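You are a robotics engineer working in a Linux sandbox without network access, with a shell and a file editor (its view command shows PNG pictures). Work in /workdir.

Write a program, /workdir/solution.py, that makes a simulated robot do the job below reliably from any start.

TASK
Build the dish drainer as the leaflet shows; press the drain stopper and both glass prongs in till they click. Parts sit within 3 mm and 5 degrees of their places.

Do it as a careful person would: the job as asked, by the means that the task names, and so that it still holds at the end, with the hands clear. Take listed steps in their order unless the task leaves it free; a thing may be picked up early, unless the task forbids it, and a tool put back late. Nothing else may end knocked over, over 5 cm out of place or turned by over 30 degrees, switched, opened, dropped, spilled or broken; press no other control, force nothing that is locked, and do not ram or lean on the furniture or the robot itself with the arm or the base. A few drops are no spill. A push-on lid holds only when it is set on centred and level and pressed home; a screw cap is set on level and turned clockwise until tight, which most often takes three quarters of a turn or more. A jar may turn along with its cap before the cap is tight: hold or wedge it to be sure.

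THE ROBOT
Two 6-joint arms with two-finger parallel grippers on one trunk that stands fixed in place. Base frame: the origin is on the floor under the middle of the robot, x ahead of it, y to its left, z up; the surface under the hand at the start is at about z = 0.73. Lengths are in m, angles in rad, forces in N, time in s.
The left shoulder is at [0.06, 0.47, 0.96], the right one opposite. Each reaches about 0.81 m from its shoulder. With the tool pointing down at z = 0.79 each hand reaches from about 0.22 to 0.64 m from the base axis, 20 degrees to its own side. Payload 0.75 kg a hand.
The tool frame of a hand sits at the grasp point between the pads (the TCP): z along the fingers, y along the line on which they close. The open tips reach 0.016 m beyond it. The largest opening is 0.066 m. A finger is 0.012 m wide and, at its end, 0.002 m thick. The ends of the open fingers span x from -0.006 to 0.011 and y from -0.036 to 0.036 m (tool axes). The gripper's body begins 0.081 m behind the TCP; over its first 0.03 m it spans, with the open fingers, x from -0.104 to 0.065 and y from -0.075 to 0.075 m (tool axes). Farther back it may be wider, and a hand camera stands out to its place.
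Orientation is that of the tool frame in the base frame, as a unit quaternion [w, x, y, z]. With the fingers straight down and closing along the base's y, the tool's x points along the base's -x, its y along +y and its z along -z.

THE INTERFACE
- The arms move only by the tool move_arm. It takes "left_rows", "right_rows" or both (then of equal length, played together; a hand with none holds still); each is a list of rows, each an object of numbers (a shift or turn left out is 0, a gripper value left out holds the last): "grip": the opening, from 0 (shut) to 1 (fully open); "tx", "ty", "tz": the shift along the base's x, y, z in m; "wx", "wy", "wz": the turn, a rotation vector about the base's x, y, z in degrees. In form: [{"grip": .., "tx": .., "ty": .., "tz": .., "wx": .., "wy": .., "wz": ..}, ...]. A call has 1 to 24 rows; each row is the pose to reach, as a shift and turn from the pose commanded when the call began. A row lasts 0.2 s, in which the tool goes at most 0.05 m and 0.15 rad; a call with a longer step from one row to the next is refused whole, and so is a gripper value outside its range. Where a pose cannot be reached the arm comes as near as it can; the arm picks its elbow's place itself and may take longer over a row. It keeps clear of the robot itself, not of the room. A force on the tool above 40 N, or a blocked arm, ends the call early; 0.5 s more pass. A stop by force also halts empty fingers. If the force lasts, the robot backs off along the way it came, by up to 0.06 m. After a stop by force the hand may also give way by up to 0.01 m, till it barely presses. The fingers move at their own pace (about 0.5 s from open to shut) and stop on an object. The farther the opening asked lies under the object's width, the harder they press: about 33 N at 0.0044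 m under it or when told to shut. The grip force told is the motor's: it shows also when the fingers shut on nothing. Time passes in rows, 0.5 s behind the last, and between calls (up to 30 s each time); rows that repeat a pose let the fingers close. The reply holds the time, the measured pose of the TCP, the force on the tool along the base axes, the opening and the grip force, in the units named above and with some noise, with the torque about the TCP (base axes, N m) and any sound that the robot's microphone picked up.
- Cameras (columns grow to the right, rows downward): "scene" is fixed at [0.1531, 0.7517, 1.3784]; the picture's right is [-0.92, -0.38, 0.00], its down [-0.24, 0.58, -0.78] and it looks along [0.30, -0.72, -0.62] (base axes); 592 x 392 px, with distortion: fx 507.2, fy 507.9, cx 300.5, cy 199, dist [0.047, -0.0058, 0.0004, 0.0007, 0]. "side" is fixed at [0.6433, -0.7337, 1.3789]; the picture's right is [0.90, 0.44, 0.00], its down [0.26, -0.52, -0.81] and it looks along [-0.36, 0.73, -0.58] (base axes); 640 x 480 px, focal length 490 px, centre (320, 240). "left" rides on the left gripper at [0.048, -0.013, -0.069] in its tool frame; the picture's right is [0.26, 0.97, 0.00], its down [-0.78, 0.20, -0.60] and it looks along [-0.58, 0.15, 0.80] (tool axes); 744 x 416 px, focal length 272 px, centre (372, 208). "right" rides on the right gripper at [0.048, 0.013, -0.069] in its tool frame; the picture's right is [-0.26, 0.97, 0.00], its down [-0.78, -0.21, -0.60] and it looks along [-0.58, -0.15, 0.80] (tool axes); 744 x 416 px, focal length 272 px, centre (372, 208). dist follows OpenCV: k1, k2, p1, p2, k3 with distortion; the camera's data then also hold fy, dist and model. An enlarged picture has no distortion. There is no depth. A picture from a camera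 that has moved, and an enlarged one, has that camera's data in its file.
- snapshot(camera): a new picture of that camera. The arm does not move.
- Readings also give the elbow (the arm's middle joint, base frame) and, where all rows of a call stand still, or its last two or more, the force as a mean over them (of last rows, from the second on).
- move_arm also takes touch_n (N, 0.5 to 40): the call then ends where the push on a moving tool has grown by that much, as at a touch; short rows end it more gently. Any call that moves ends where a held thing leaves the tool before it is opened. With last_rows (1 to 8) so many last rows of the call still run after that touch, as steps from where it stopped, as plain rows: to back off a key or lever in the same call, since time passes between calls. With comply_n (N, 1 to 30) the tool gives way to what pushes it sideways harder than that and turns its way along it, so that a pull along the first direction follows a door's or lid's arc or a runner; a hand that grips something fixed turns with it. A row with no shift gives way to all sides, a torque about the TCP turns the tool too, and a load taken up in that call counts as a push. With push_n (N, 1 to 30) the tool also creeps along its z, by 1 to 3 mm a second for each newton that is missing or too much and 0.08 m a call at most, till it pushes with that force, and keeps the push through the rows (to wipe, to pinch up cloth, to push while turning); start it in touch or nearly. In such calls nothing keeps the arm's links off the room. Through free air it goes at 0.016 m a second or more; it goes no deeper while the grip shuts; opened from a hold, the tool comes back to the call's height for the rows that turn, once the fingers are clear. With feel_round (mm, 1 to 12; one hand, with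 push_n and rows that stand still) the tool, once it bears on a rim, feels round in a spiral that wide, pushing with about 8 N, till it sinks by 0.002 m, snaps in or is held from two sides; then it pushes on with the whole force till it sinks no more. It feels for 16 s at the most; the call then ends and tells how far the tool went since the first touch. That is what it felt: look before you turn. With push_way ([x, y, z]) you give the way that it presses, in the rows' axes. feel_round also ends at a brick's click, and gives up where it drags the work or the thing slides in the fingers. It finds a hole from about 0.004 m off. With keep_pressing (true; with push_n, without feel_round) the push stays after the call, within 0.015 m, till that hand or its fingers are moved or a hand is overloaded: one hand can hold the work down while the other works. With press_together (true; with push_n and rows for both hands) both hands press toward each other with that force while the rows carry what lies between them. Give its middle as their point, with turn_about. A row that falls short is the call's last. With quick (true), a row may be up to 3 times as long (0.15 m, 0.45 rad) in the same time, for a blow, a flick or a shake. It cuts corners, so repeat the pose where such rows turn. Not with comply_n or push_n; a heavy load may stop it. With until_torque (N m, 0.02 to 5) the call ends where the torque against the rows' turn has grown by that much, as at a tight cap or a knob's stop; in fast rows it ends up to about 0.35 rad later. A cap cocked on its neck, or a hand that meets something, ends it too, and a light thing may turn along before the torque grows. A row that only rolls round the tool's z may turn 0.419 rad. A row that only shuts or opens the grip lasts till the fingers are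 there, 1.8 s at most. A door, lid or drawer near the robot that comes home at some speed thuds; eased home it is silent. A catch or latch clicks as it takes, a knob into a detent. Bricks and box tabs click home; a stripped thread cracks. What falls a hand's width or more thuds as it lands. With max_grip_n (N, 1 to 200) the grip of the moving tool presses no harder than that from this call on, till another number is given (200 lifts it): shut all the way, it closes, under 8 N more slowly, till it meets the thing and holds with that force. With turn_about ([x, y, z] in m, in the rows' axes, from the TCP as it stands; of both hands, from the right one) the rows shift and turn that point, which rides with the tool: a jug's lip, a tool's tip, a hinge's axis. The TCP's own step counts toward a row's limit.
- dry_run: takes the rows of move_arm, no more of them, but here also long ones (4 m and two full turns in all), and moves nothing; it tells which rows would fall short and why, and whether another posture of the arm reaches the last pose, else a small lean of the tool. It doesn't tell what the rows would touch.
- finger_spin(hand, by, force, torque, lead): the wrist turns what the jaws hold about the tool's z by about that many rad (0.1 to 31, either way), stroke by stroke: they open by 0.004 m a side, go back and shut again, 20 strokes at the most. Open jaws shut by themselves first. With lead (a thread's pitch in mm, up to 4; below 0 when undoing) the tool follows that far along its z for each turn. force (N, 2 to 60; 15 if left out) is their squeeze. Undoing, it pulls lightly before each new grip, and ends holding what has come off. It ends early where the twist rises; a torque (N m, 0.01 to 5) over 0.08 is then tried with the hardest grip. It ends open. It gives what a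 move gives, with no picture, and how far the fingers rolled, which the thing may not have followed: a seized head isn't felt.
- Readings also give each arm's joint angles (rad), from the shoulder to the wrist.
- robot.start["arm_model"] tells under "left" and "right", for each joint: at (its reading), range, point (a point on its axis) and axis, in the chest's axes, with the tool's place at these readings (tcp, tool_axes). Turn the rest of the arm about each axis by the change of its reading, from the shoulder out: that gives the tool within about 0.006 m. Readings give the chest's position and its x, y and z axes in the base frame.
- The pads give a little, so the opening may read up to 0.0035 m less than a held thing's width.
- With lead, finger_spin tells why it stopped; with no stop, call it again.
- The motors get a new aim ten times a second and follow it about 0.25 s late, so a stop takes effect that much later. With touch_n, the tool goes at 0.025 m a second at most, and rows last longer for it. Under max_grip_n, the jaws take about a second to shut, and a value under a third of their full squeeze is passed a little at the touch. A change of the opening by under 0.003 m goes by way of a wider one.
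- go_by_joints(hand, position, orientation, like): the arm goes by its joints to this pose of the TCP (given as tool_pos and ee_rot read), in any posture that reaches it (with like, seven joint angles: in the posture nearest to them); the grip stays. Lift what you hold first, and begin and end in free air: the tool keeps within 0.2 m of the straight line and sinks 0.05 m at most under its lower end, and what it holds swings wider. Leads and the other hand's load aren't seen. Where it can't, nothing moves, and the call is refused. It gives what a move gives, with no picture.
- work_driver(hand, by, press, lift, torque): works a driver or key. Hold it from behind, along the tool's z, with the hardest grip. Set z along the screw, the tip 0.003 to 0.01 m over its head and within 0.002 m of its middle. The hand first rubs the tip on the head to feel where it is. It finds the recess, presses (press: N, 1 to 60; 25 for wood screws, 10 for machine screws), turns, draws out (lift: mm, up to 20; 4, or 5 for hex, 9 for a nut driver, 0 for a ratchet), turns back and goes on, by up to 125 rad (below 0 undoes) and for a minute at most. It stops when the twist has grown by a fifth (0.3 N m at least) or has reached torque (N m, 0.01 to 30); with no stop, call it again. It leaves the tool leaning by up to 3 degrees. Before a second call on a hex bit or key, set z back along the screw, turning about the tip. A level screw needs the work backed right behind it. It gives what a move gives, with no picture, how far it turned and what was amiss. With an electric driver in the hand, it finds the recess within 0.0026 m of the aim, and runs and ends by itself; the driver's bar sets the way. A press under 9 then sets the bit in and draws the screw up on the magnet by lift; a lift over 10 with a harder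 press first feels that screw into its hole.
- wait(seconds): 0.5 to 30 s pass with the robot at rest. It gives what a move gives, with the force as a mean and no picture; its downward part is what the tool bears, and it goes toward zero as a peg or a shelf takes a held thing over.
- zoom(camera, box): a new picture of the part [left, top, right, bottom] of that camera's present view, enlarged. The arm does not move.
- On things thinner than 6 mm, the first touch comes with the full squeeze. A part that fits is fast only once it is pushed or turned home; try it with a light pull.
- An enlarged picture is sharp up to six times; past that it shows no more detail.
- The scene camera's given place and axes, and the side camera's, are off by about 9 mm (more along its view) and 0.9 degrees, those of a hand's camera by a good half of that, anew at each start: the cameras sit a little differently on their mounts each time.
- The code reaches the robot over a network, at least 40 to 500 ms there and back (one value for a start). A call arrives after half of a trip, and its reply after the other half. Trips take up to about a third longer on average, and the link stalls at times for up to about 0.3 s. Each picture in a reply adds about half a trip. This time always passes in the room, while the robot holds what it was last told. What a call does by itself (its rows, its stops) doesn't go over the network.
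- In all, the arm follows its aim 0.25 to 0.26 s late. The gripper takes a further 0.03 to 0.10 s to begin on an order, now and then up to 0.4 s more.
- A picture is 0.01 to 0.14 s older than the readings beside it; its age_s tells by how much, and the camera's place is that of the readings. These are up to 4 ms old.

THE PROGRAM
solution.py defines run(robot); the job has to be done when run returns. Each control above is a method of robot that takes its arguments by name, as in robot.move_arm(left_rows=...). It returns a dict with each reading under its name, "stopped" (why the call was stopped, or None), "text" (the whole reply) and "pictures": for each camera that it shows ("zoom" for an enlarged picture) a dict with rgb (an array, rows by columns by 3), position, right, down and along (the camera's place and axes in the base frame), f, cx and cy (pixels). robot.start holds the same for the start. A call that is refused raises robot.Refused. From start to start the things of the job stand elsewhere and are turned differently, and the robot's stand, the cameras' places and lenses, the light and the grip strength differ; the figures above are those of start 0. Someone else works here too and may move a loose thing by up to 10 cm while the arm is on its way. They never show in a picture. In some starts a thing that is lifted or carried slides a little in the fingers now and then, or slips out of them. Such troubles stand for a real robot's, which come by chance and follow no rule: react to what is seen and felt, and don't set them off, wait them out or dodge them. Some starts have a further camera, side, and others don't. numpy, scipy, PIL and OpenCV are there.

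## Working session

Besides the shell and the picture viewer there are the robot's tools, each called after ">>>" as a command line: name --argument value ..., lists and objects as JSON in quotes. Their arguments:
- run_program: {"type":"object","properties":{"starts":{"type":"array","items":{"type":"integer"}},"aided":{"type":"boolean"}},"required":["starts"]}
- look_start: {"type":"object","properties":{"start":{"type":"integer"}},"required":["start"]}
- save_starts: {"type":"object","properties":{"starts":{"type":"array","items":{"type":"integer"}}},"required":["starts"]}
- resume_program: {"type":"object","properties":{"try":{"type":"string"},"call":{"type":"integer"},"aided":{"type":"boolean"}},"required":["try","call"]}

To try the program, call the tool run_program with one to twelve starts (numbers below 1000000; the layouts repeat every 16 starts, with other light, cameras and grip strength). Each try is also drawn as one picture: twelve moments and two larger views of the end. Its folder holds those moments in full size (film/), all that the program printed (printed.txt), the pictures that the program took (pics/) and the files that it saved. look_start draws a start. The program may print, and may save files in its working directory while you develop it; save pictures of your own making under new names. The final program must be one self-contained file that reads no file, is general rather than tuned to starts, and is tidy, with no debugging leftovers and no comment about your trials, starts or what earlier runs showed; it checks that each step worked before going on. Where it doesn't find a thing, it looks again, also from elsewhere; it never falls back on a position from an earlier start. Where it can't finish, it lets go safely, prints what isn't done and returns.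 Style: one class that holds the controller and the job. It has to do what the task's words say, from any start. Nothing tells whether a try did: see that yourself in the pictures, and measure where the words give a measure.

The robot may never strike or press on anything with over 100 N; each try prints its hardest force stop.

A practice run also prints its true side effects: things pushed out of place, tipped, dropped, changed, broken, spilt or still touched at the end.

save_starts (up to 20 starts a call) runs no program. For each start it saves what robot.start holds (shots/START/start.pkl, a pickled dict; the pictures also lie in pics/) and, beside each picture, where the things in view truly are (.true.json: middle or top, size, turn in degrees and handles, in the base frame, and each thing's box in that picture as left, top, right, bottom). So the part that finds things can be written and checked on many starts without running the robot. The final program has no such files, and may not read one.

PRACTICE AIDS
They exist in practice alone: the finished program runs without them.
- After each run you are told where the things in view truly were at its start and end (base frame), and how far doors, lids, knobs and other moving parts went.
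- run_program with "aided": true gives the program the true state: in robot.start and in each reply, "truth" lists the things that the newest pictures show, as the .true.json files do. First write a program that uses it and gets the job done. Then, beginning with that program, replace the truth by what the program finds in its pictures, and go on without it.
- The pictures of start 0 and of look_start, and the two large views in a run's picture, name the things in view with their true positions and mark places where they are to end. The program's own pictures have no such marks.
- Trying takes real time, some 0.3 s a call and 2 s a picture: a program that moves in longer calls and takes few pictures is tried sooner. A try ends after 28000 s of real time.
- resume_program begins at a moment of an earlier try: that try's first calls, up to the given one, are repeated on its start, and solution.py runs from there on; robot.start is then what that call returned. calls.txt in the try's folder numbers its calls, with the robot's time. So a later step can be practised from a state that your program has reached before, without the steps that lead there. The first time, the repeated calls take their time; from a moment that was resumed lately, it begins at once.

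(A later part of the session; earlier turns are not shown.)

>>> run_program --starts '[500,501,502,503,504,505,506,507,508,509,510,511]'

```text
start 500: the program ran to its end; ended at 970 s after 592 calls; force stops 0; side effects: none; picture: runs/046_start500/film.png
truly, at the start (base frame, m): drainer base middle [0.536, 0.055, 0.742], turned -85.0 degrees; drainer rail middle [0.37, 0.335, 0.741], turned -70.0 degrees; drainer rail middle [0.359, -0.008, 0.741], turned -80.0 degrees; plate hoop middle [0.568, 0.433, 0.789], turned -86.0 degrees; plate hoop middle [0.57, 0.395, 0.789], turned -86.0 degrees; plate hoop middle [0.572, 0.357, 0.789], turned -86.0 degrees; plate hoop middle [0.575, 0.319, 0.789], turned -86.0 degrees; plate hoop middle [0.577, 0.281, 0.789], turned -86.0 degrees; cutlery cup middle [0.482, -0.206, 0.775], turned -108.0 degrees; cup divider middle [0.369, -0.18, 0.792], turned -80.0 degrees; glass prong middle [0.599, -0.208, 0.793], turned 87.0 degrees; glass prong middle [0.596, -0.26, 0.793], turned 87.0 degrees; drain stopper middle [0.705, -0.34, 0.743], turned -32.0 degrees; divider rack middle [0.369, -0.18, 0.75], turned -80.0 degrees; prong holder middle [0.597, -0.234, 0.74], turned -93.0 degrees; hoop holder middle [0.572, 0.357, 0.752], turned -86.0 degrees
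truly, at the end (base frame, m): drainer base middle [0.448, 0.064, 0.742], turned -83.0 degrees; drainer rail middle [0.498, 0.117, 0.749], turned 97.0 degrees; drainer rail middle [0.388, 0.104, 0.749], turned -83.0 degrees; plate hoop middle [0.439, 0.142, 0.789], turned -83.0 degrees; plate hoop middle [0.435, 0.174, 0.789], turned -83.0 degrees; plate hoop middle [0.443, 0.11, 0.789], turned -83.0 degrees; plate hoop middle [0.446, 0.079, 0.789], turned -83.0 degrees; plate hoop middle [0.451, 0.047, 0.789], turned -82.0 degrees; cutlery cup middle [0.505, -0.043, 0.783], turned -83.0 degrees; cup divider middle [0.504, -0.043, 0.794], turned 97.0 degrees; glass prong middle [0.424, -0.024, 0.797], turned 97.0 degrees; glass prong middle [0.43, -0.073, 0.797], turned 96.0 degrees; drain stopper middle [0.388, -0.053, 0.754], turned -50.0 degrees; hoop holder middle [0.568, 0.357, 0.752], turned -87.0 degrees; divider rack middle [0.368, -0.18, 0.75], turned -80.0 degrees; prong holder middle [0.599, -0.234, 0.74], turned -93.0 degrees

start 501: the program ran to its end; ended at 991 s after 617 calls; force stops 0; side effects: none; picture: runs/046_start501/film.png
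truly, at the start (base frame, m): drainer base middle [0.458, -0.071, 0.742], turned -88.0 degrees; drainer rail middle [0.271, 0.098, 0.741], turned 116.0 degrees; drainer rail middle [0.27, -0.167, 0.741], turned -109.0 degrees; plate hoop middle [0.495, 0.345, 0.789], turned -71.0 degrees; plate hoop middle [0.507, 0.309, 0.789], turned -71.0 degrees; plate hoop middle [0.52, 0.273, 0.789], turned -71.0 degrees; plate hoop middle [0.532, 0.237, 0.789], turned -71.0 degrees; plate hoop middle [0.545, 0.201, 0.789], turned -71.0 degrees; cutlery cup middle [0.294, -0.419, 0.775], turned -78.0 degrees; cup divider middle [0.284, -0.318, 0.792], turned -96.0 degrees; glass prong middle [0.549, -0.338, 0.793], turned 61.0 degrees; glass prong middle [0.524, -0.383, 0.793], turned 61.0 degrees; drain stopper middle [0.412, -0.439, 0.743], turned -85.0 degrees; divider rack middle [0.284, -0.318, 0.75], turned -96.0 degrees; hoop holder middle [0.52, 0.273, 0.752], turned -71.0 degrees; prong holder middle [0.537, -0.361, 0.74], turned -119.0 degrees
truly, at the end (base frame, m): drainer base middle [0.368, 0.015, 0.742], turned -91.0 degrees; drainer rail middle [0.424, 0.062, 0.749], turned 89.0 degrees; drainer rail middle [0.314, 0.063, 0.749], turned -91.0 degrees; plate hoop middle [0.37, 0.126, 0.789], turned -91.0 degrees; plate hoop middle [0.37, 0.094, 0.789], turned -91.0 degrees; plate hoop middle [0.368, 0.062, 0.789], turned -91.0 degrees; plate hoop middle [0.368, 0.03, 0.789], turned 89.0 degrees; plate hoop middle [0.367, -0.002, 0.789], turned -90.0 degrees; cutlery cup middle [0.41, -0.098, 0.783], turned -91.0 degrees; cup divider middle [0.41, -0.098, 0.794], turned -91.0 degrees; glass prong middle [0.332, -0.118, 0.797], turned 118.0 degrees; glass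 prong middle [0.333, -0.068, 0.797], turned 119.0 degrees; drain stopper middle [0.292, -0.093, 0.754], turned -32.0 degrees; divider rack middle [0.285, -0.318, 0.75], turned -96.0 degrees; prong holder middle [0.534, -0.361, 0.74], turned -118.0 degrees; hoop holder middle [0.519, 0.275, 0.752], turned -71.0 degrees
Setback: the hoop slipped out of the fingers
Setback: the hoop slipped out of the fingers

start 502: the program ran to its end; ended at 755 s after 576 calls; force stops 0; side effects: none; picture: runs/046_start502/film.png
truly, at the start (base frame, m): drainer base middle [0.42, -0.047, 0.742], turned -89.0 degrees; drainer rail middle [0.269, 0.088, 0.741], turned 89.0 degrees; drainer rail middle [0.263, -0.155, 0.741], turned -84.0 degrees; plate hoop middle [0.481, 0.342, 0.789], turned -107.0 degrees; plate hoop middle [0.47, 0.306, 0.789], turned -107.0 degrees; plate hoop middle [0.459, 0.269, 0.789], turned -107.0 degrees; plate hoop middle [0.449, 0.233, 0.789], turned -107.0 degrees; plate hoop middle [0.438, 0.196, 0.789], turned -107.0 degrees; cutlery cup middle [0.307, -0.379, 0.775], turned 8.0 degrees; cup divider middle [0.435, -0.37, 0.792], turned -85.0 degrees; glass prong middle [0.522, -0.333, 0.793], turned 87.0 degrees; glass prong middle [0.519, -0.385, 0.793], turned 87.0 degrees; drain stopper middle [0.235, -0.287, 0.743], turned -136.0 degrees; hoop holder middle [0.459, 0.269, 0.752], turned -107.0 degrees; divider rack middle [0.435, -0.37, 0.75], turned -85.0 degrees; leaflet middle [0.678, -0.093, 0.863], turned -89.0 degrees
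truly, at the end (base frame, m): drainer base middle [0.34, -0.009, 0.742], turned -91.0 degrees; drainer rail middle [0.285, 0.038, 0.749], turned 89.0 degrees; drainer rail middle [0.395, 0.038, 0.749], turned 89.0 degrees; plate hoop middle [0.341, 0.07, 0.789], turned -90.0 degrees; plate hoop middle [0.341, 0.102, 0.789], turned -90.0 degrees; plate hoop middle [0.34, 0.038, 0.789], turned -90.0 degrees; plate hoop middle [0.34, 0.006, 0.789], turned -90.0 degrees; plate hoop middle [0.34, -0.026, 0.789], turned -90.0 degrees; cutlery cup middle [0.383, -0.121, 0.783], turned -91.0 degrees; cup divider middle [0.383, -0.122, 0.794], turned -91.0 degrees; glass prong middle [0.305, -0.092, 0.797], turned 119.0 degrees; glass prong middle [0.305, -0.142, 0.797], turned 149.0 degrees; drain stopper middle [0.265, -0.117, 0.754], turned -110.0 degrees; divider rack middle [0.433, -0.37, 0.75], turned -86.0 degrees; prong holder middle [0.52, -0.36, 0.74], turned -93.0 degrees; hoop holder middle [0.458, 0.269, 0.752], turned -106.0 degrees

start 503: the program ran to its end; ended at 682 s after 550 calls; force stops 0; side effects: none; picture: runs/046_start503/film.png
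truly, at the start (base frame, m): drainer base middle [0.471, -0.08, 0.742], turned -93.0 degrees; drainer rail middle [0.364, 0.214, 0.741], turned 108.0 degrees; drainer rail middle [0.287, 0.059, 0.741], turned -89.0 degrees; plate hoop middle [0.538, 0.351, 0.789], turned -98.0 degrees; plate hoop middle [0.533, 0.313, 0.789], turned -98.0 degrees; plate hoop middle [0.527, 0.275, 0.789], turned -98.0 degrees; plate hoop middle [0.522, 0.238, 0.789], turned -98.0 degrees; plate hoop middle [0.517, 0.2, 0.789], turned -98.0 degrees; cutlery cup middle [0.299, -0.235, 0.775], turned -175.0 degrees; cup divider middle [0.479, -0.449, 0.792], turned -65.0 degrees; glass prong middle [0.566, -0.293, 0.793], turned 95.0 degrees; glass prong middle [0.571, -0.345, 0.793], turned 95.0 degrees; drain stopper middle [0.32, -0.125, 0.743], turned -153.0 degrees; hoop holder middle [0.527, 0.275, 0.752], turned -98.0 degrees; prong holder middle [0.568, -0.319, 0.74], turned -85.0 degrees; divider rack middle [0.479, -0.449, 0.75], turned -65.0 degrees
truly, at the end (base frame, m): drainer base middle [0.376, -0.002, 0.742], turned -91.0 degrees; drainer rail middle [0.321, 0.046, 0.749], turned -91.0 degrees; drainer rail middle [0.431, 0.045, 0.749], turned -91.0 degrees; plate hoop middle [0.376, 0.045, 0.789], turned -91.0 degrees; plate hoop middle [0.378, 0.109, 0.789], turned -91.0 degrees; plate hoop middle [0.377, 0.077, 0.789], turned -91.0 degrees; plate hoop middle [0.375, 0.013, 0.789], turned -91.0 degrees; plate hoop middle [0.375, -0.019, 0.789], turned -90.0 degrees; cutlery cup middle [0.417, -0.115, 0.783], turned 89.0 degrees; cup divider middle [0.417, -0.114, 0.794], turned 89.0 degrees; glass prong middle [0.339, -0.135, 0.797], turned 149.0 degrees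; glass prong middle [0.34, -0.085, 0.797], turned 149.0 degrees; drain stopper middle [0.3, -0.109, 0.754], turned -176.0 degrees; divider rack middle [0.479, -0.449, 0.75], turned -65.0 degrees; hoop holder middle [0.523, 0.277, 0.752], turned -98.0 degrees; prong holder middle [0.569, -0.319, 0.74], turned -86.0 degrees

start 504: the program ran to its end; ended at 852 s after 595 calls; force stops 0; side effects: none; picture: runs/046_start504/film.png
truly, at the start (base frame, m): drainer base middle [0.468, -0.022, 0.742], turned -89.0 degrees; drainer rail middle [0.299, 0.111, 0.741], turned -80.0 degrees; drainer rail middle [0.328, -0.118, 0.741], turned -90.0 degrees; plate hoop middle [0.499, 0.406, 0.789], turned -96.0 degrees; plate hoop middle [0.495, 0.369, 0.789], turned -96.0 degrees; plate hoop middle [0.491, 0.331, 0.789], turned -96.0 degrees; plate hoop middle [0.487, 0.293, 0.789], turned -96.0 degrees; plate hoop middle [0.484, 0.255, 0.789], turned -96.0 degrees; cutlery cup middle [0.338, -0.343, 0.775], turned -115.0 degrees; cup divider middle [0.435, -0.386, 0.792], turned -97.0 degrees; glass prong middle [0.568, -0.276, 0.793], turned 91.0 degrees; glass prong middle [0.568, -0.328, 0.793], turned 91.0 degrees; drain stopper middle [0.283, -0.251, 0.743], turned -162.0 degrees; divider rack middle [0.435, -0.386, 0.75], turned -97.0 degrees; hoop holder middle [0.491, 0.331, 0.752], turned -96.0 degrees; prong holder middle [0.568, -0.302, 0.74], turned -89.0 degrees
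truly, at the end (base frame, m): drainer base middle [0.394, 0.04, 0.742], turned -87.0 degrees; drainer rail middle [0.337, 0.084, 0.749], turned -87.0 degrees; drainer rail middle [0.447, 0.09, 0.749], turned -87.0 degrees; plate hoop middle [0.39, 0.151, 0.789], turned -87.0 degrees; plate hoop middle [0.392, 0.087, 0.789], turned -87.0 degrees; plate hoop middle [0.391, 0.119, 0.789], turned -87.0 degrees; plate hoop middle [0.393, 0.055, 0.789], turned -87.0 degrees; plate hoop middle [0.396, 0.023, 0.789], turned -86.0 degrees; cutlery cup middle [0.442, -0.071, 0.783], turned -87.0 degrees; cup divider middle [0.443, -0.071, 0.794], turned -87.0 degrees; glass prong middle [0.366, -0.096, 0.797], turned 123.0 degrees; glass prong middle [0.364, -0.046, 0.797], turned 137.0 degrees; drain stopper middle [0.325, -0.072, 0.754], turned -163.0 degrees; divider rack middle [0.437, -0.386, 0.75], turned -97.0 degrees; hoop holder middle [0.488, 0.332, 0.752], turned -95.0 degrees; prong holder middle [0.567, -0.301, 0.74], turned -89.0 degrees
Setback: the rail slipped out of the fingers

start 505: the program ran to its end; ended at 785 s after 626 calls; force stops 0; side effects: none; picture: runs/046_start505/film.png
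truly, at the start (base frame, m): drainer base middle [0.488, -0.054, 0.742], turned -88.0 degrees; drainer rail middle [0.302, 0.19, 0.741], turned 75.0 degrees; drainer rail middle [0.313, -0.098, 0.741], turned 112.0 degrees; plate hoop middle [0.439, 0.314, 0.789], turned -93.0 degrees; plate hoop middle [0.437, 0.276, 0.789], turned -93.0 degrees; plate hoop middle [0.435, 0.238, 0.789], turned -93.0 degrees; plate hoop middle [0.433, 0.2, 0.789], turned -93.0 degrees; plate hoop middle [0.431, 0.162, 0.789], turned -93.0 degrees; cutlery cup middle [0.45, -0.299, 0.775], turned -168.0 degrees; cup divider middle [0.519, -0.448, 0.792], turned -73.0 degrees; glass prong middle [0.548, -0.263, 0.793], turned 90.0 degrees; glass prong middle [0.548, -0.315, 0.793], turned 90.0 degrees; drain stopper middle [0.383, -0.346, 0.743], turned -88.0 degrees; hoop holder middle [0.435, 0.238, 0.752], turned -93.0 degrees; prong holder middle [0.548, -0.289, 0.74], turned -90.0 degrees; divider rack middle [0.519, -0.448, 0.75], turned -73.0 degrees
truly, at the end (base frame, m): drainer base middle [0.399, -0.045, 0.742], turned -90.0 degrees; drainer rail middle [0.454, 0.003, 0.749], turned -90.0 degrees; drainer rail middle [0.344, 0.002, 0.749], turned 90.0 degrees; plate hoop middle [0.399, 0.066, 0.789], turned -90.0 degrees; plate hoop middle [0.4, -0.03, 0.789], turned 91.0 degrees; plate hoop middle [0.399, 0.034, 0.789], turned -90.0 degrees; plate hoop middle [0.399, 0.002, 0.789], turned -90.0 degrees; plate hoop middle [0.4, -0.062, 0.789], turned -90.0 degrees; cutlery cup middle [0.443, -0.157, 0.783], turned 90.0 degrees; cup divider middle [0.443, -0.158, 0.794], turned 90.0 degrees; glass prong middle [0.365, -0.129, 0.797], turned 120.0 degrees; glass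 prong middle [0.366, -0.179, 0.797], turned 90.0 degrees; drain stopper middle [0.326, -0.154, 0.754], turned -53.0 degrees; divider rack middle [0.519, -0.448, 0.75], turned -73.0 degrees; hoop holder middle [0.435, 0.237, 0.752], turned -93.0 degrees; prong holder middle [0.548, -0.289, 0.74], turned -91.0 degrees

start 506: the program ran to its end; ended at 891 s after 628 calls; force stops 0; side effects: none; picture: runs/046_start506/film.png
truly, at the start (base frame, m): drainer base middle [0.571, 0.01, 0.742], turned -89.0 degrees; drainer rail middle [0.419, 0.261, 0.741], turned -96.0 degrees; drainer rail middle [0.386, -0.091, 0.741], turned -91.0 degrees; plate hoop middle [0.604, 0.447, 0.789], turned -118.0 degrees; plate hoop middle [0.586, 0.413, 0.789], turned -118.0 degrees; plate hoop middle [0.568, 0.38, 0.789], turned -118.0 degrees; plate hoop middle [0.55, 0.346, 0.789], turned -118.0 degrees; plate hoop middle [0.532, 0.313, 0.789], turned -118.0 degrees; cutlery cup middle [0.437, -0.345, 0.775], turned 45.0 degrees; cup divider middle [0.549, -0.297, 0.792], turned -73.0 degrees; glass prong middle [0.709, -0.201, 0.793], turned 91.0 degrees; glass prong middle [0.71, -0.253, 0.793], turned 91.0 degrees; drain stopper middle [0.48, -0.244, 0.743], turned 84.0 degrees
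truly, at the end (base frame, m): drainer base middle [0.478, 0.074, 0.742], turned -89.0 degrees; drainer rail middle [0.422, 0.12, 0.749], turned 91.0 degrees; drainer rail middle [0.532, 0.122, 0.749], turned -89.0 degrees; plate hoop middle [0.479, 0.057, 0.789], turned -88.0 degrees; plate hoop middle [0.477, 0.089, 0.789], turned -89.0 degrees; plate hoop middle [0.477, 0.153, 0.789], turned -89.0 degrees; plate hoop middle [0.476, 0.185, 0.789], turned -89.0 degrees; plate hoop middle [0.477, 0.121, 0.789], turned -89.0 degrees; cutlery cup middle [0.522, -0.038, 0.783], turned -89.0 degrees; cup divider middle [0.522, -0.038, 0.794], turned 91.0 degrees; glass prong middle [0.445, -0.061, 0.797], turned -150.0 degrees; glass prong middle [0.445, -0.011, 0.797], turned -179.0 degrees; drain stopper middle [0.405, -0.036, 0.754], turned 89.0 degrees; hoop holder middle [0.568, 0.38, 0.752], turned -118.0 degrees; divider rack middle [0.549, -0.297, 0.75], turned -72.0 degrees

start 507: the program ran to its end; ended at 726 s after 586 calls; force stops 0; side effects: none; picture: runs/046_start507/film.png
truly, at the start (base frame, m): drainer base middle [0.552, 0.047, 0.742], turned -86.0 degrees; drainer rail middle [0.365, 0.237, 0.741], turned 68.0 degrees; drainer rail middle [0.337, -0.167, 0.741], turned 90.0 degrees; plate hoop middle [0.553, 0.441, 0.789], turned -100.0 degrees; plate hoop middle [0.546, 0.404, 0.789], turned -100.0 degrees; plate hoop middle [0.54, 0.366, 0.789], turned -100.0 degrees; plate hoop middle [0.533, 0.329, 0.789], turned -100.0 degrees; plate hoop middle [0.527, 0.291, 0.789], turned -100.0 degrees; cutlery cup middle [0.424, -0.212, 0.775], turned 20.0 degrees; cup divider middle [0.509, -0.293, 0.792], turned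 -98.0 degrees; glass prong middle [0.591, -0.193, 0.793], turned 93.0 degrees; glass prong middle [0.593, -0.245, 0.793], turned 93.0 degrees; drain stopper middle [0.529, -0.378, 0.743], turned -3.0 degrees; hoop holder middle [0.54, 0.366, 0.752], turned -100.0 degrees
truly, at the end (base frame, m): drainer base middle [0.456, 0.067, 0.742], turned -85.0 degrees; drainer rail middle [0.397, 0.109, 0.749], turned 95.0 degrees; drainer rail middle [0.506, 0.119, 0.749], turned 95.0 degrees; plate hoop middle [0.454, 0.082, 0.789], turned -85.0 degrees; plate hoop middle [0.448, 0.146, 0.789], turned -85.0 degrees; plate hoop middle [0.446, 0.178, 0.789], turned -85.0 degrees; plate hoop middle [0.451, 0.114, 0.789], turned -85.0 degrees; plate hoop middle [0.457, 0.05, 0.789], turned -84.0 degrees; cutlery cup middle [0.509, -0.041, 0.783], turned -85.0 degrees; cup divider middle [0.509, -0.041, 0.794], turned -85.0 degrees; glass prong middle [0.43, -0.019, 0.797], turned 125.0 degrees; glass prong middle [0.434, -0.069, 0.797], turned 95.0 degrees; drain stopper middle [0.392, -0.048, 0.754], turned -32.0 degrees; hoop holder middle [0.537, 0.366, 0.752], turned -99.0 degrees; divider rack middle [0.51, -0.293, 0.75], turned -98.0 degrees; prong holder middle [0.593, -0.217, 0.74], turned -89.0 degrees

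start 508: the program ran to its end; ended at 1155 s after 691 calls; force stops 0; side effects: none; picture: runs/046_start508/film.png
truly, at the start (base frame, m): drainer base middle [0.474, -0.095, 0.742], turned -92.0 degrees; drainer rail middle [0.303, 0.167, 0.741], turned -103.0 degrees; drainer rail middle [0.325, -0.089, 0.741], turned -86.0 degrees; plate hoop middle [0.496, 0.3, 0.789], turned -112.0 degrees; plate hoop middle [0.481, 0.264, 0.789], turned -112.0 degrees; plate hoop middle [0.466, 0.229, 0.789], turned -112.0 degrees; plate hoop middle [0.452, 0.194, 0.789], turned -112.0 degrees; plate hoop middle [0.437, 0.159, 0.789], turned -112.0 degrees; cutlery cup middle [0.431, -0.313, 0.775], turned -94.0 degrees; cup divider middle [0.447, -0.404, 0.792], turned -55.0 degrees; glass prong middle [0.564, -0.309, 0.793], turned 90.0 degrees; glass prong middle [0.564, -0.361, 0.793], turned 90.0 degrees; drain stopper middle [0.371, -0.373, 0.743], turned 84.0 degrees; hoop holder middle [0.466, 0.229, 0.752], turned -112.0 degrees; divider rack middle [0.447, -0.404, 0.75], turned -55.0 degrees; prong holder middle [0.564, -0.335, 0.74], turned -90.0 degrees
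truly, at the end (base frame, m): drainer base middle [0.379, -0.069, 0.742], turned -94.0 degrees; drainer rail middle [0.327, -0.02, 0.749], turned 86.0 degrees; drainer rail middle [0.437, -0.026, 0.749], turned 87.0 degrees; plate hoop middle [0.38, -0.054, 0.789], turned 86.0 degrees; plate hoop middle [0.379, -0.086, 0.789], turned -93.0 degrees; plate hoop middle [0.384, 0.009, 0.789], turned -93.0 degrees; plate hoop middle [0.385, 0.041, 0.789], turned -93.0 degrees; plate hoop middle [0.382, -0.023, 0.789], turned -93.0 degrees; cutlery cup middle [0.415, -0.185, 0.783], turned -94.0 degrees; cup divider middle [0.416, -0.185, 0.794], turned 86.0 degrees; glass prong middle [0.34, -0.151, 0.797], turned 116.0 degrees; glass prong middle [0.337, -0.201, 0.797], turned 146.0 degrees; drain stopper middle [0.299, -0.174, 0.754], turned 73.0 degrees; divider rack middle [0.449, -0.404, 0.75], turned -55.0 degrees; prong holder middle [0.565, -0.335, 0.74], turned -90.0 degrees; hoop holder middle [0.464, 0.231, 0.752], turned -112.0 degrees
Setback: the cup is not where it was

start 509: the program ran to its end; ended at 832 s after 621 calls; force stops 0; side effects: none; picture: runs/046_start509/film.png
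truly, at the start (base frame, m): drainer base middle [0.543, -0.07, 0.742], turned -90.0 degrees; drainer rail middle [0.369, -0.004, 0.741], turned -115.0 degrees; drainer rail middle [0.366, -0.306, 0.741], turned 91.0 degrees; plate hoop middle [0.567, 0.336, 0.789], turned -98.0 degrees; plate hoop middle [0.561, 0.299, 0.789], turned -98.0 degrees; plate hoop middle [0.556, 0.261, 0.789], turned -98.0 degrees; plate hoop middle [0.551, 0.223, 0.789], turned -98.0 degrees; plate hoop middle [0.546, 0.186, 0.789], turned -98.0 degrees; cutlery cup middle [0.595, -0.423, 0.775], turned -75.0 degrees; cup divider middle [0.481, -0.313, 0.792], turned -63.0 degrees; glass prong middle [0.597, -0.284, 0.793], turned 88.0 degrees; glass prong middle [0.595, -0.336, 0.793], turned 88.0 degrees; drain stopper middle [0.423, -0.495, 0.743], turned -177.0 degrees; divider rack middle [0.481, -0.313, 0.75], turned -63.0 degrees
truly, at the end (base frame, m): drainer base middle [0.437, -0.027, 0.742], turned -86.0 degrees; drainer rail middle [0.489, 0.024, 0.749], turned -86.0 degrees; drainer rail middle [0.38, 0.016, 0.749], turned -86.0 degrees; plate hoop middle [0.431, 0.084, 0.789], turned -86.0 degrees; plate hoop middle [0.433, 0.052, 0.789], turned -86.0 degrees; plate hoop middle [0.435, 0.02, 0.789], turned -86.0 degrees; plate hoop middle [0.439, -0.044, 0.789], turned 95.0 degrees; plate hoop middle [0.436, -0.012, 0.789], turned -86.0 degrees; cutlery cup middle [0.488, -0.137, 0.783], turned -86.0 degrees; cup divider middle [0.487, -0.138, 0.794], turned 94.0 degrees; glass prong middle [0.409, -0.113, 0.797], turned 94.0 degrees; glass prong middle [0.412, -0.163, 0.797], turned 94.0 degrees; drain stopper middle [0.37, -0.141, 0.754], turned -149.0 degrees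; divider rack middle [0.48, -0.313, 0.75], turned -64.0 degrees; hoop holder middle [0.557, 0.26, 0.752], turned -98.0 degrees; prong holder middle [0.595, -0.311, 0.74], turned -92.0 degrees

start 510: the program ran to its end; ended at 888 s after 662 calls; force stops 0; side effects: none; picture: runs/046_start510/film.png
truly, at the start (base frame, m): drainer base middle [0.427, -0.129, 0.742], turned 90.0 degrees; drainer rail middle [0.248, 0.086, 0.741], turned -82.0 degrees; drainer rail middle [0.269, -0.189, 0.741], turned -97.0 degrees; plate hoop middle [0.418, 0.282, 0.789], turned -60.0 degrees; plate hoop middle [0.437, 0.249, 0.789], turned -60.0 degrees; plate hoop middle [0.455, 0.216, 0.789], turned -60.0 degrees; plate hoop middle [0.474, 0.183, 0.789], turned -60.0 degrees; plate hoop middle [0.493, 0.15, 0.789], turned -60.0 degrees; cutlery cup middle [0.542, -0.487, 0.775], turned 139.0 degrees; cup divider middle [0.261, -0.358, 0.792], turned -121.0 degrees; glass prong middle [0.527, -0.337, 0.793], turned 90.0 degrees; glass prong middle [0.527, -0.389, 0.793], turned 90.0 degrees; drain stopper middle [0.404, -0.453, 0.743], turned 169.0 degrees; divider rack middle [0.261, -0.358, 0.75], turned -121.0 degrees; prong holder middle [0.527, -0.363, 0.74], turned -90.0 degrees; hoop holder middle [0.455, 0.216, 0.752], turned -60.0 degrees
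truly, at the end (base frame, m): drainer base middle [0.327, -0.083, 0.742], turned 94.0 degrees; drainer rail middle [0.385, -0.126, 0.749], turned 94.0 degrees; drainer rail middle [0.275, -0.133, 0.749], turned -86.0 degrees; plate hoop middle [0.328, -0.098, 0.789], turned 94.0 degrees; plate hoop middle [0.329, -0.13, 0.789], turned 94.0 degrees; plate hoop middle [0.334, -0.193, 0.789], turned -85.0 degrees; plate hoop middle [0.332, -0.162, 0.789], turned -86.0 degrees; plate hoop middle [0.325, -0.066, 0.789], turned -86.0 degrees; cutlery cup middle [0.275, 0.026, 0.783], turned 94.0 degrees; cup divider middle [0.275, 0.026, 0.794], turned -87.0 degrees; glass prong middle [0.352, 0.053, 0.797], turned 123.0 degrees; glass prong middle [0.355, 0.003, 0.797], turned 154.0 degrees; drain stopper middle [0.394, 0.031, 0.754], turned 150.0 degrees; divider rack middle [0.263, -0.359, 0.75], turned -121.0 degrees; short mould wall middle [0.402, 0.635, 0.767], turned -90.0 degrees; prong holder middle [0.528, -0.361, 0.74], turned -91.0 degrees

start 511: the program ran to its end; ended at 904 s after 541 calls; force stops 0; side effects: none; picture: runs/046_start511/film.png
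truly, at the start (base frame, m): drainer base middle [0.452, 0.084, 0.742], turned -92.0 degrees; drainer rail middle [0.224, 0.268, 0.741], turned 86.0 degrees; drainer rail middle [0.213, -0.151, 0.741], turned 89.0 degrees; plate hoop middle [0.335, 0.473, 0.789], turned -77.0 degrees; plate hoop middle [0.343, 0.436, 0.789], turned -77.0 degrees; plate hoop middle [0.352, 0.398, 0.789], turned -77.0 degrees; plate hoop middle [0.36, 0.361, 0.789], turned -77.0 degrees; plate hoop middle [0.368, 0.324, 0.789], turned -77.0 degrees; cutlery cup middle [0.3, -0.148, 0.775], turned -62.0 degrees; cup divider middle [0.436, -0.257, 0.792], turned -57.0 degrees; glass prong middle [0.542, -0.173, 0.793], turned 86.0 degrees; glass prong middle [0.538, -0.225, 0.793], turned 86.0 degrees; drain stopper middle [0.409, -0.18, 0.743], turned 121.0 degrees; hoop holder middle [0.352, 0.398, 0.752], turned -77.0 degrees; divider rack middle [0.436, -0.257, 0.75], turned -57.0 degrees; leaflet middle [0.686, 0.063, 0.863], turned -90.0 degrees
truly, at the end (base frame, m): drainer base middle [0.452, 0.084, 0.742], turned -92.0 degrees; drainer rail middle [0.399, 0.133, 0.749], turned 88.0 degrees; drainer rail middle [0.509, 0.129, 0.749], turned 88.0 degrees; plate hoop middle [0.456, 0.195, 0.789], turned -92.0 degrees; plate hoop middle [0.455, 0.163, 0.789], turned -92.0 degrees; plate hoop middle [0.453, 0.131, 0.789], turned -92.0 degrees; plate hoop middle [0.452, 0.099, 0.789], turned -92.0 degrees; plate hoop middle [0.452, 0.067, 0.789], turned -91.0 degrees; cutlery cup middle [0.491, -0.03, 0.783], turned 88.0 degrees; cup divider middle [0.491, -0.03, 0.794], turned -92.0 degrees; glass prong middle [0.415, 0.001, 0.797], turned 118.0 degrees; glass prong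 middle [0.413, -0.049, 0.797], turned 118.0 degrees; drain stopper middle [0.374, -0.022, 0.754], turned 97.0 degrees; hoop holder middle [0.352, 0.397, 0.752], turned -78.0 degrees; divider rack middle [0.436, -0.257, 0.75], turned -57.0 degrees; prong holder middle [0.538, -0.199, 0.74], turned -95.0 degrees
```

```bash
cd /workdir; head -c 900 tmp/end043.txt; echo; cat dev/endchk.py
```

```text
440: 395 40 742 -88; 338 84 749 -88; 448 89 749 -88; 390 151 789 -87; 393 87 789 -87; 392 119 789 -87; 394 55 789 -87; 397 23 789 -87; 443 -71 783 -88; 443 -71 794 -88; 367 -96 797 0; 365 -46 797 0; 326 -72 754 0
441: 395 -48 742 -90; 450 -1 749 -90; 340 -1 749 90; 396 -33 789 90; 396 63 789 -90; 396 31 789 -90; 395 -1 789 -90; 394 -65 789 -89; 438 -161 783 90; 438 -162 794 90; 361 -132 797 0; 361 -182 797 0; 321 -157 754 0
442: 475 74 742 -90; 419 120 749 90; 529 121 749 -90; 475 57 789 -89; 474 89 789 -89; 474 153 789 -89; 474 185 789 -89; 474 121 789 -89; 519 -38 783 -90; 519 -38 794 90; 442 -61 797 0; 441 -11 797 0; 401 -36 754 0
443: 460 57 742 -84; 400 97 749 97; 509 110 749 97; 455 104 789 -83; 446 167 789 -83; 458 72 789 -83; 450 136 789 -83; 463 39 789 -83; 516 -50 783 -84; 515 -50 794 -83; 436 -30 797 0; 441 -80 797 0; 399 -59 754 0
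444: 379 -66 742 -94; 327 -15 749 86; 437 -22
import numpy as np, sys
from scipy.optimize import linear_sum_assignment as lsa
want={'r':[(-46,-55),(-46,55)],'h':[(-46+32*k,0) for k in range(-2,3)],'c':[(113,44)],'d':[(113,44)],'p':[(85,-34),(135,-34)],'s':[(110,-74)]}
Z={'r':749,'h':789,'c':783,'d':794,'p':797,'s':754}
kinds='rrhhhhhcdpps'
for line in open(sys.argv[1]):
    name,rest=line.split(':')
    v=np.array([[float(x) for x in p.split()] for p in rest.split(';')])
    b=v[0]; best=None
    for dy in np.linspace(-.5,.5,21):
        a=np.radians(b[3]+dy); R=np.array([[np.cos(a),-np.sin(a)],[np.sin(a),np.cos(a)]])
        rel=(v[1:,:2]-b[:2])@R; errs=[]
        for k in want:
            i=[n for n,c in enumerate(kinds) if c==k]
            D=np.linalg.norm(rel[i][:,None]-np.array(want[k]),axis=2); r,c=lsa(D)
            errs+=list(np.hypot(D[r,c],v[1:][i,2]-Z[k]))
        if best is None or max(errs)<max(best): best=errs
    turn=max(abs((v[1+n,3]-b[3]+90)%180-90) for n,c in enumerate(kinds) if c in 'rhcd')
    print(name,'worst mm %.1f'%max(best),'worst deg',turn)
```

View /workdir/runs/046_start508/film.png

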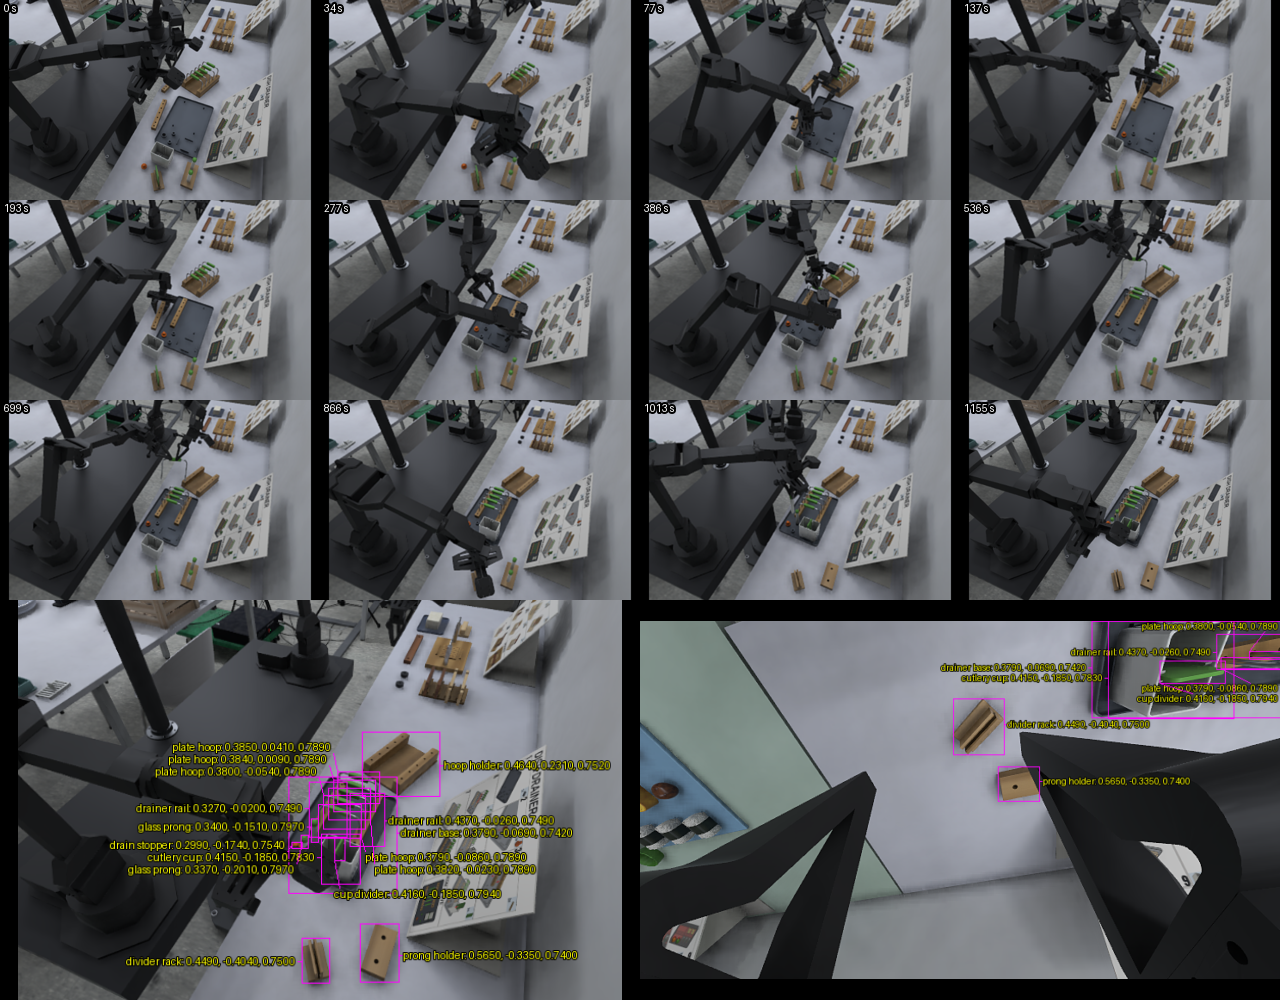

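```bash
cd /workdir && cat > tmp/end046.txt <<'E'
500: 448 64 742 -83; 498 117 749 97; 388 104 749 -83; 439 142 789 -83; 435 174 789 -83; 443 110 789 -83; 446 79 789 -83; 451 47 789 -82; 505 -43 783 -83; 504 -43 794 97; 424 -24 797 0; 430 -73 797 0; 388 -53 754 0
501: 368 15 742 -91; 424 62 749 89; 314 63 749 -91; 370 126 789 -91; 370 94 789 -91; 368 62 789 -91; 368 30 789 89; 367 -2 789 -90; 410 -98 783 -91; 410 -98 794 -91; 332 -118 797 0; 333 -68 797 0; 292 -93 754 0
502: 340 -9 742 -91; 285 38 749 89; 395 38 749 89; 341 70 789 -90; 341 102 789 -90; 340 38 789 -90; 340 6 789 -90; 340 -26 789 -90; 383 -121 783 -91; 383 -122 794 -91; 305 -92 797 0; 305 -142 797 0; 265 -117 754 0
503: 376 -2 742 -91; 321 46 749 -91; 431 45 749 -91; 376 45 789 -91; 378 109 789 -91; 377 77 789 -91; 375 13 789 -91; 375 -19 789 -90; 417 -115 783 89; 417 -114 794 89; 339 -135 797 0; 340 -85 797 0; 300 -109 754 0
504: 394 40 742 -87; 337 84 749 -87; 447 90 749 -87; 390 151 789 -87; 392 87 789 -87; 391 119 789 -87; 393 55 789 -87; 396 23 789 -86; 442 -71 783 -87; 443 -71 794 -87; 366 -96 797 0; 364 -46 797 0; 325 -72 754 0
505: 399 -45 742 -90; 454 3 749 -90; 344 2 749 90; 399 66 789 -90; 400 -30 789 91; 399 34 789 -90; 399 2 789 -90; 400 -62 789 -90; 443 -157 783 90; 443 -158 794 90; 365 -129 797 0; 366 -179 797 0; 326 -154 754 0
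506: 478 74 742 -89; 422 120 749 91; 532 122 749 -89; 479 57 789 -88; 477 89 789 -89; 477 153 789 -89; 476 185 789 -89; 477 121 789 -89; 522 -38 783 -89; 522 -38 794 91; 445 -61 797 0; 445 -11 797 0; 405 -36 754 0
507: 456 67 742 -85; 397 109 749 95; 506 119 749 95; 454 82 789 -85; 448 146 789 -85; 446 178 789 -85; 451 114 789 -85; 457 50 789 -84; 509 -41 783 -85; 509 -41 794 -85; 430 -19 797 0; 434 -69 797 0; 392 -48 754 0
508: 379 -69 742 -94; 327 -20 749 86; 437 -26 749 87; 380 -54 789 86; 379 -86 789 -93; 384 9 789 -93; 385 41 789 -93; 382 -23 789 -93; 415 -185 783 -94; 416 -185 794 86; 340 -151 797 0; 337 -201 797 0; 299 -174 754 0
509: 437 -27 742 -86; 489 24 749 -86; 380 16 749 -86; 431 84 789 -86; 433 52 789 -86; 435 20 789 -86; 439 -44 789 95; 436 -12 789 -86; 488 -137 783 -86; 487 -138 794 94; 409 -113 797 0; 412 -163 797 0; 370 -141 754 0
510: 327 -83 742 94; 385 -126 749 94; 275 -133 749 -86; 328 -98 789 94; 329 -130 789 94; 334 -193 789 -85; 332 -162 789 -86; 325 -66 789 -86; 275 26 783 94; 275 26 794 -87; 352 53 797 0; 355 3 797 0; 394 31 754 0
511: 452 84 742 -92; 399 133 749 88; 509 129 749 88; 456 195 789 -92; 455 163 789 -92; 453 131 789 -92; 452 99 789 -92; 452 67 789 -91; 491 -30 783 88; 491 -30 794 -92; 415 1 797 0; 413 -49 797 0; 374 -22 754 0
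E
python3 dev/endchk.py tmp/end046.txt; for s in $(seq 500 511); do echo "$s: $(cat runs/046_start$s/printed.txt | tr '\n' '|')"; done; cmp solution.py tmp/sol_046.py && cmp solution.py runs/046_start500/solution.py && echo same; grep -vE "move_arm$|snapshot$|zoom$" runs/046_start50[148]/calls.txt | head; grep -nE "#.*(start [0-9]|run [0-9]|trial[s]? showed|debug|TODO)" solution.py; grep -nE "^import|^from|^class|print\(" solution.py
```

```text
500 worst mm 1.2 worst deg 1.0
501 worst mm 1.7 worst deg 1.0
502 worst mm 1.7 worst deg 1.0
503 worst mm 2.1 worst deg 1.0
504 worst mm 1.6 worst deg 1.0
505 worst mm 1.6 worst deg 1.0
506 worst mm 1.5 worst deg 1.0
507 worst mm 1.7 worst deg 1.0
508 worst mm 1.5 worst deg 1.0
509 worst mm 1.6 worst deg 1.0
510 worst mm 1.4 worst deg 1.0
511 worst mm 1.2 worst deg 1.0
500: 
501: Setback: the hoop slipped out of the fingers|Setback: the hoop slipped out of the fingers|
502: 
503: 
504: Setback: the rail slipped out of the fingers|
505: 
506: 
507: 
508: Setback: the cup is not where it was|
509: 
510: 
511: 
same
8:from contextlib import suppress
9:from itertools import product
10:from types import SimpleNamespace as Record
12:import cv2
13:import numpy as np
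14:from scipy.optimize import linear_sum_assignment
15:from scipy.spatial.distance import cdist
16:from scipy.spatial.transform import Rotation
653:class DrainerBuilder:
2140:            print('All parts are in, but a hoop still leans.')
2150:                print('Setback:', trouble)
2165:            print('Not fitted:', ', '.join(seat.kind for seat in self.waiting()))
2167:            print('All parts went in, but the finished drainer could not be checked.')
```

View /workdir/runs/046_start501/film.png

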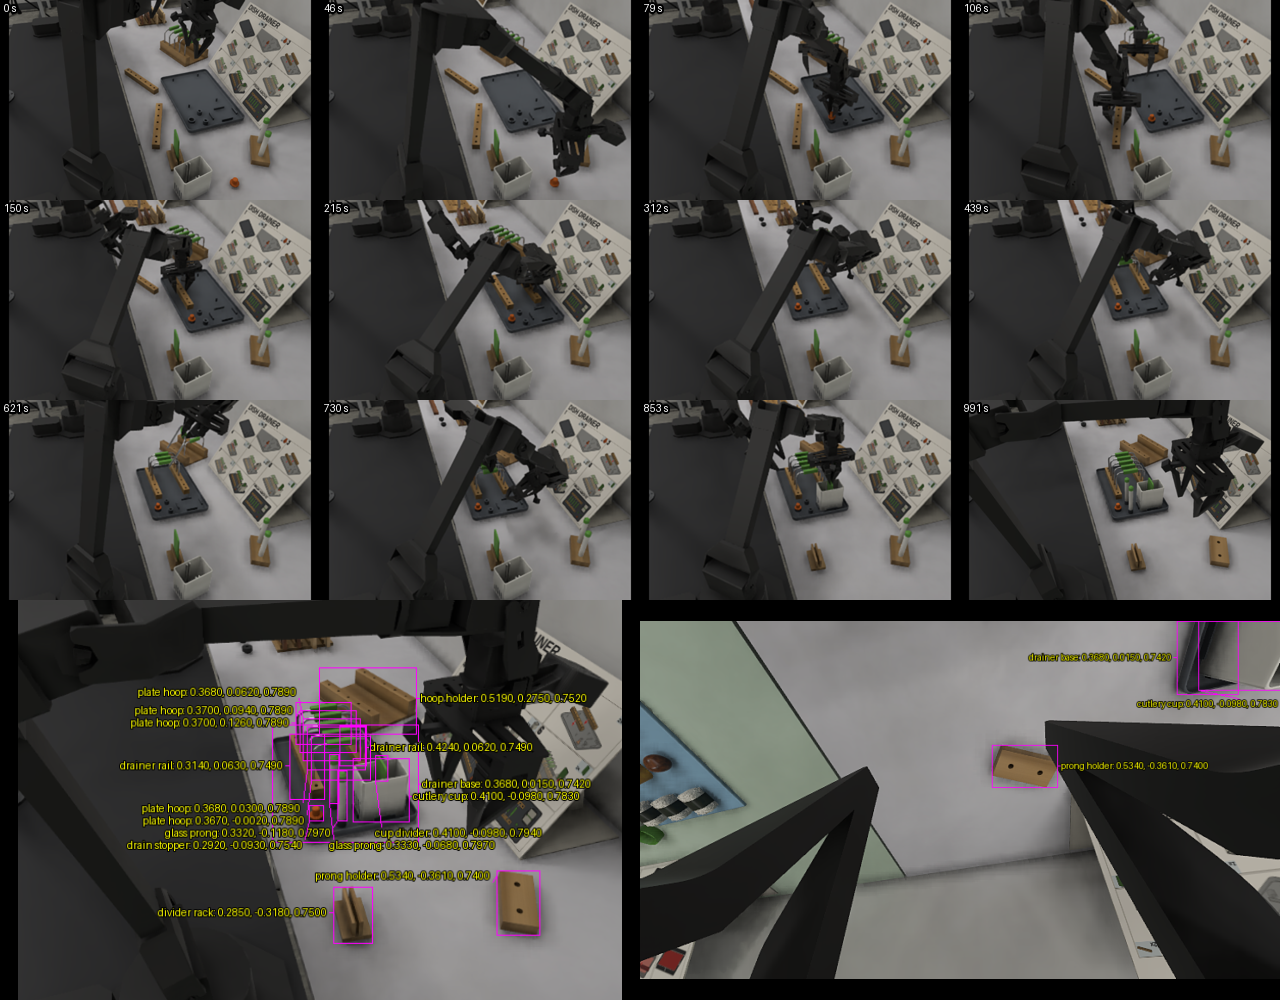

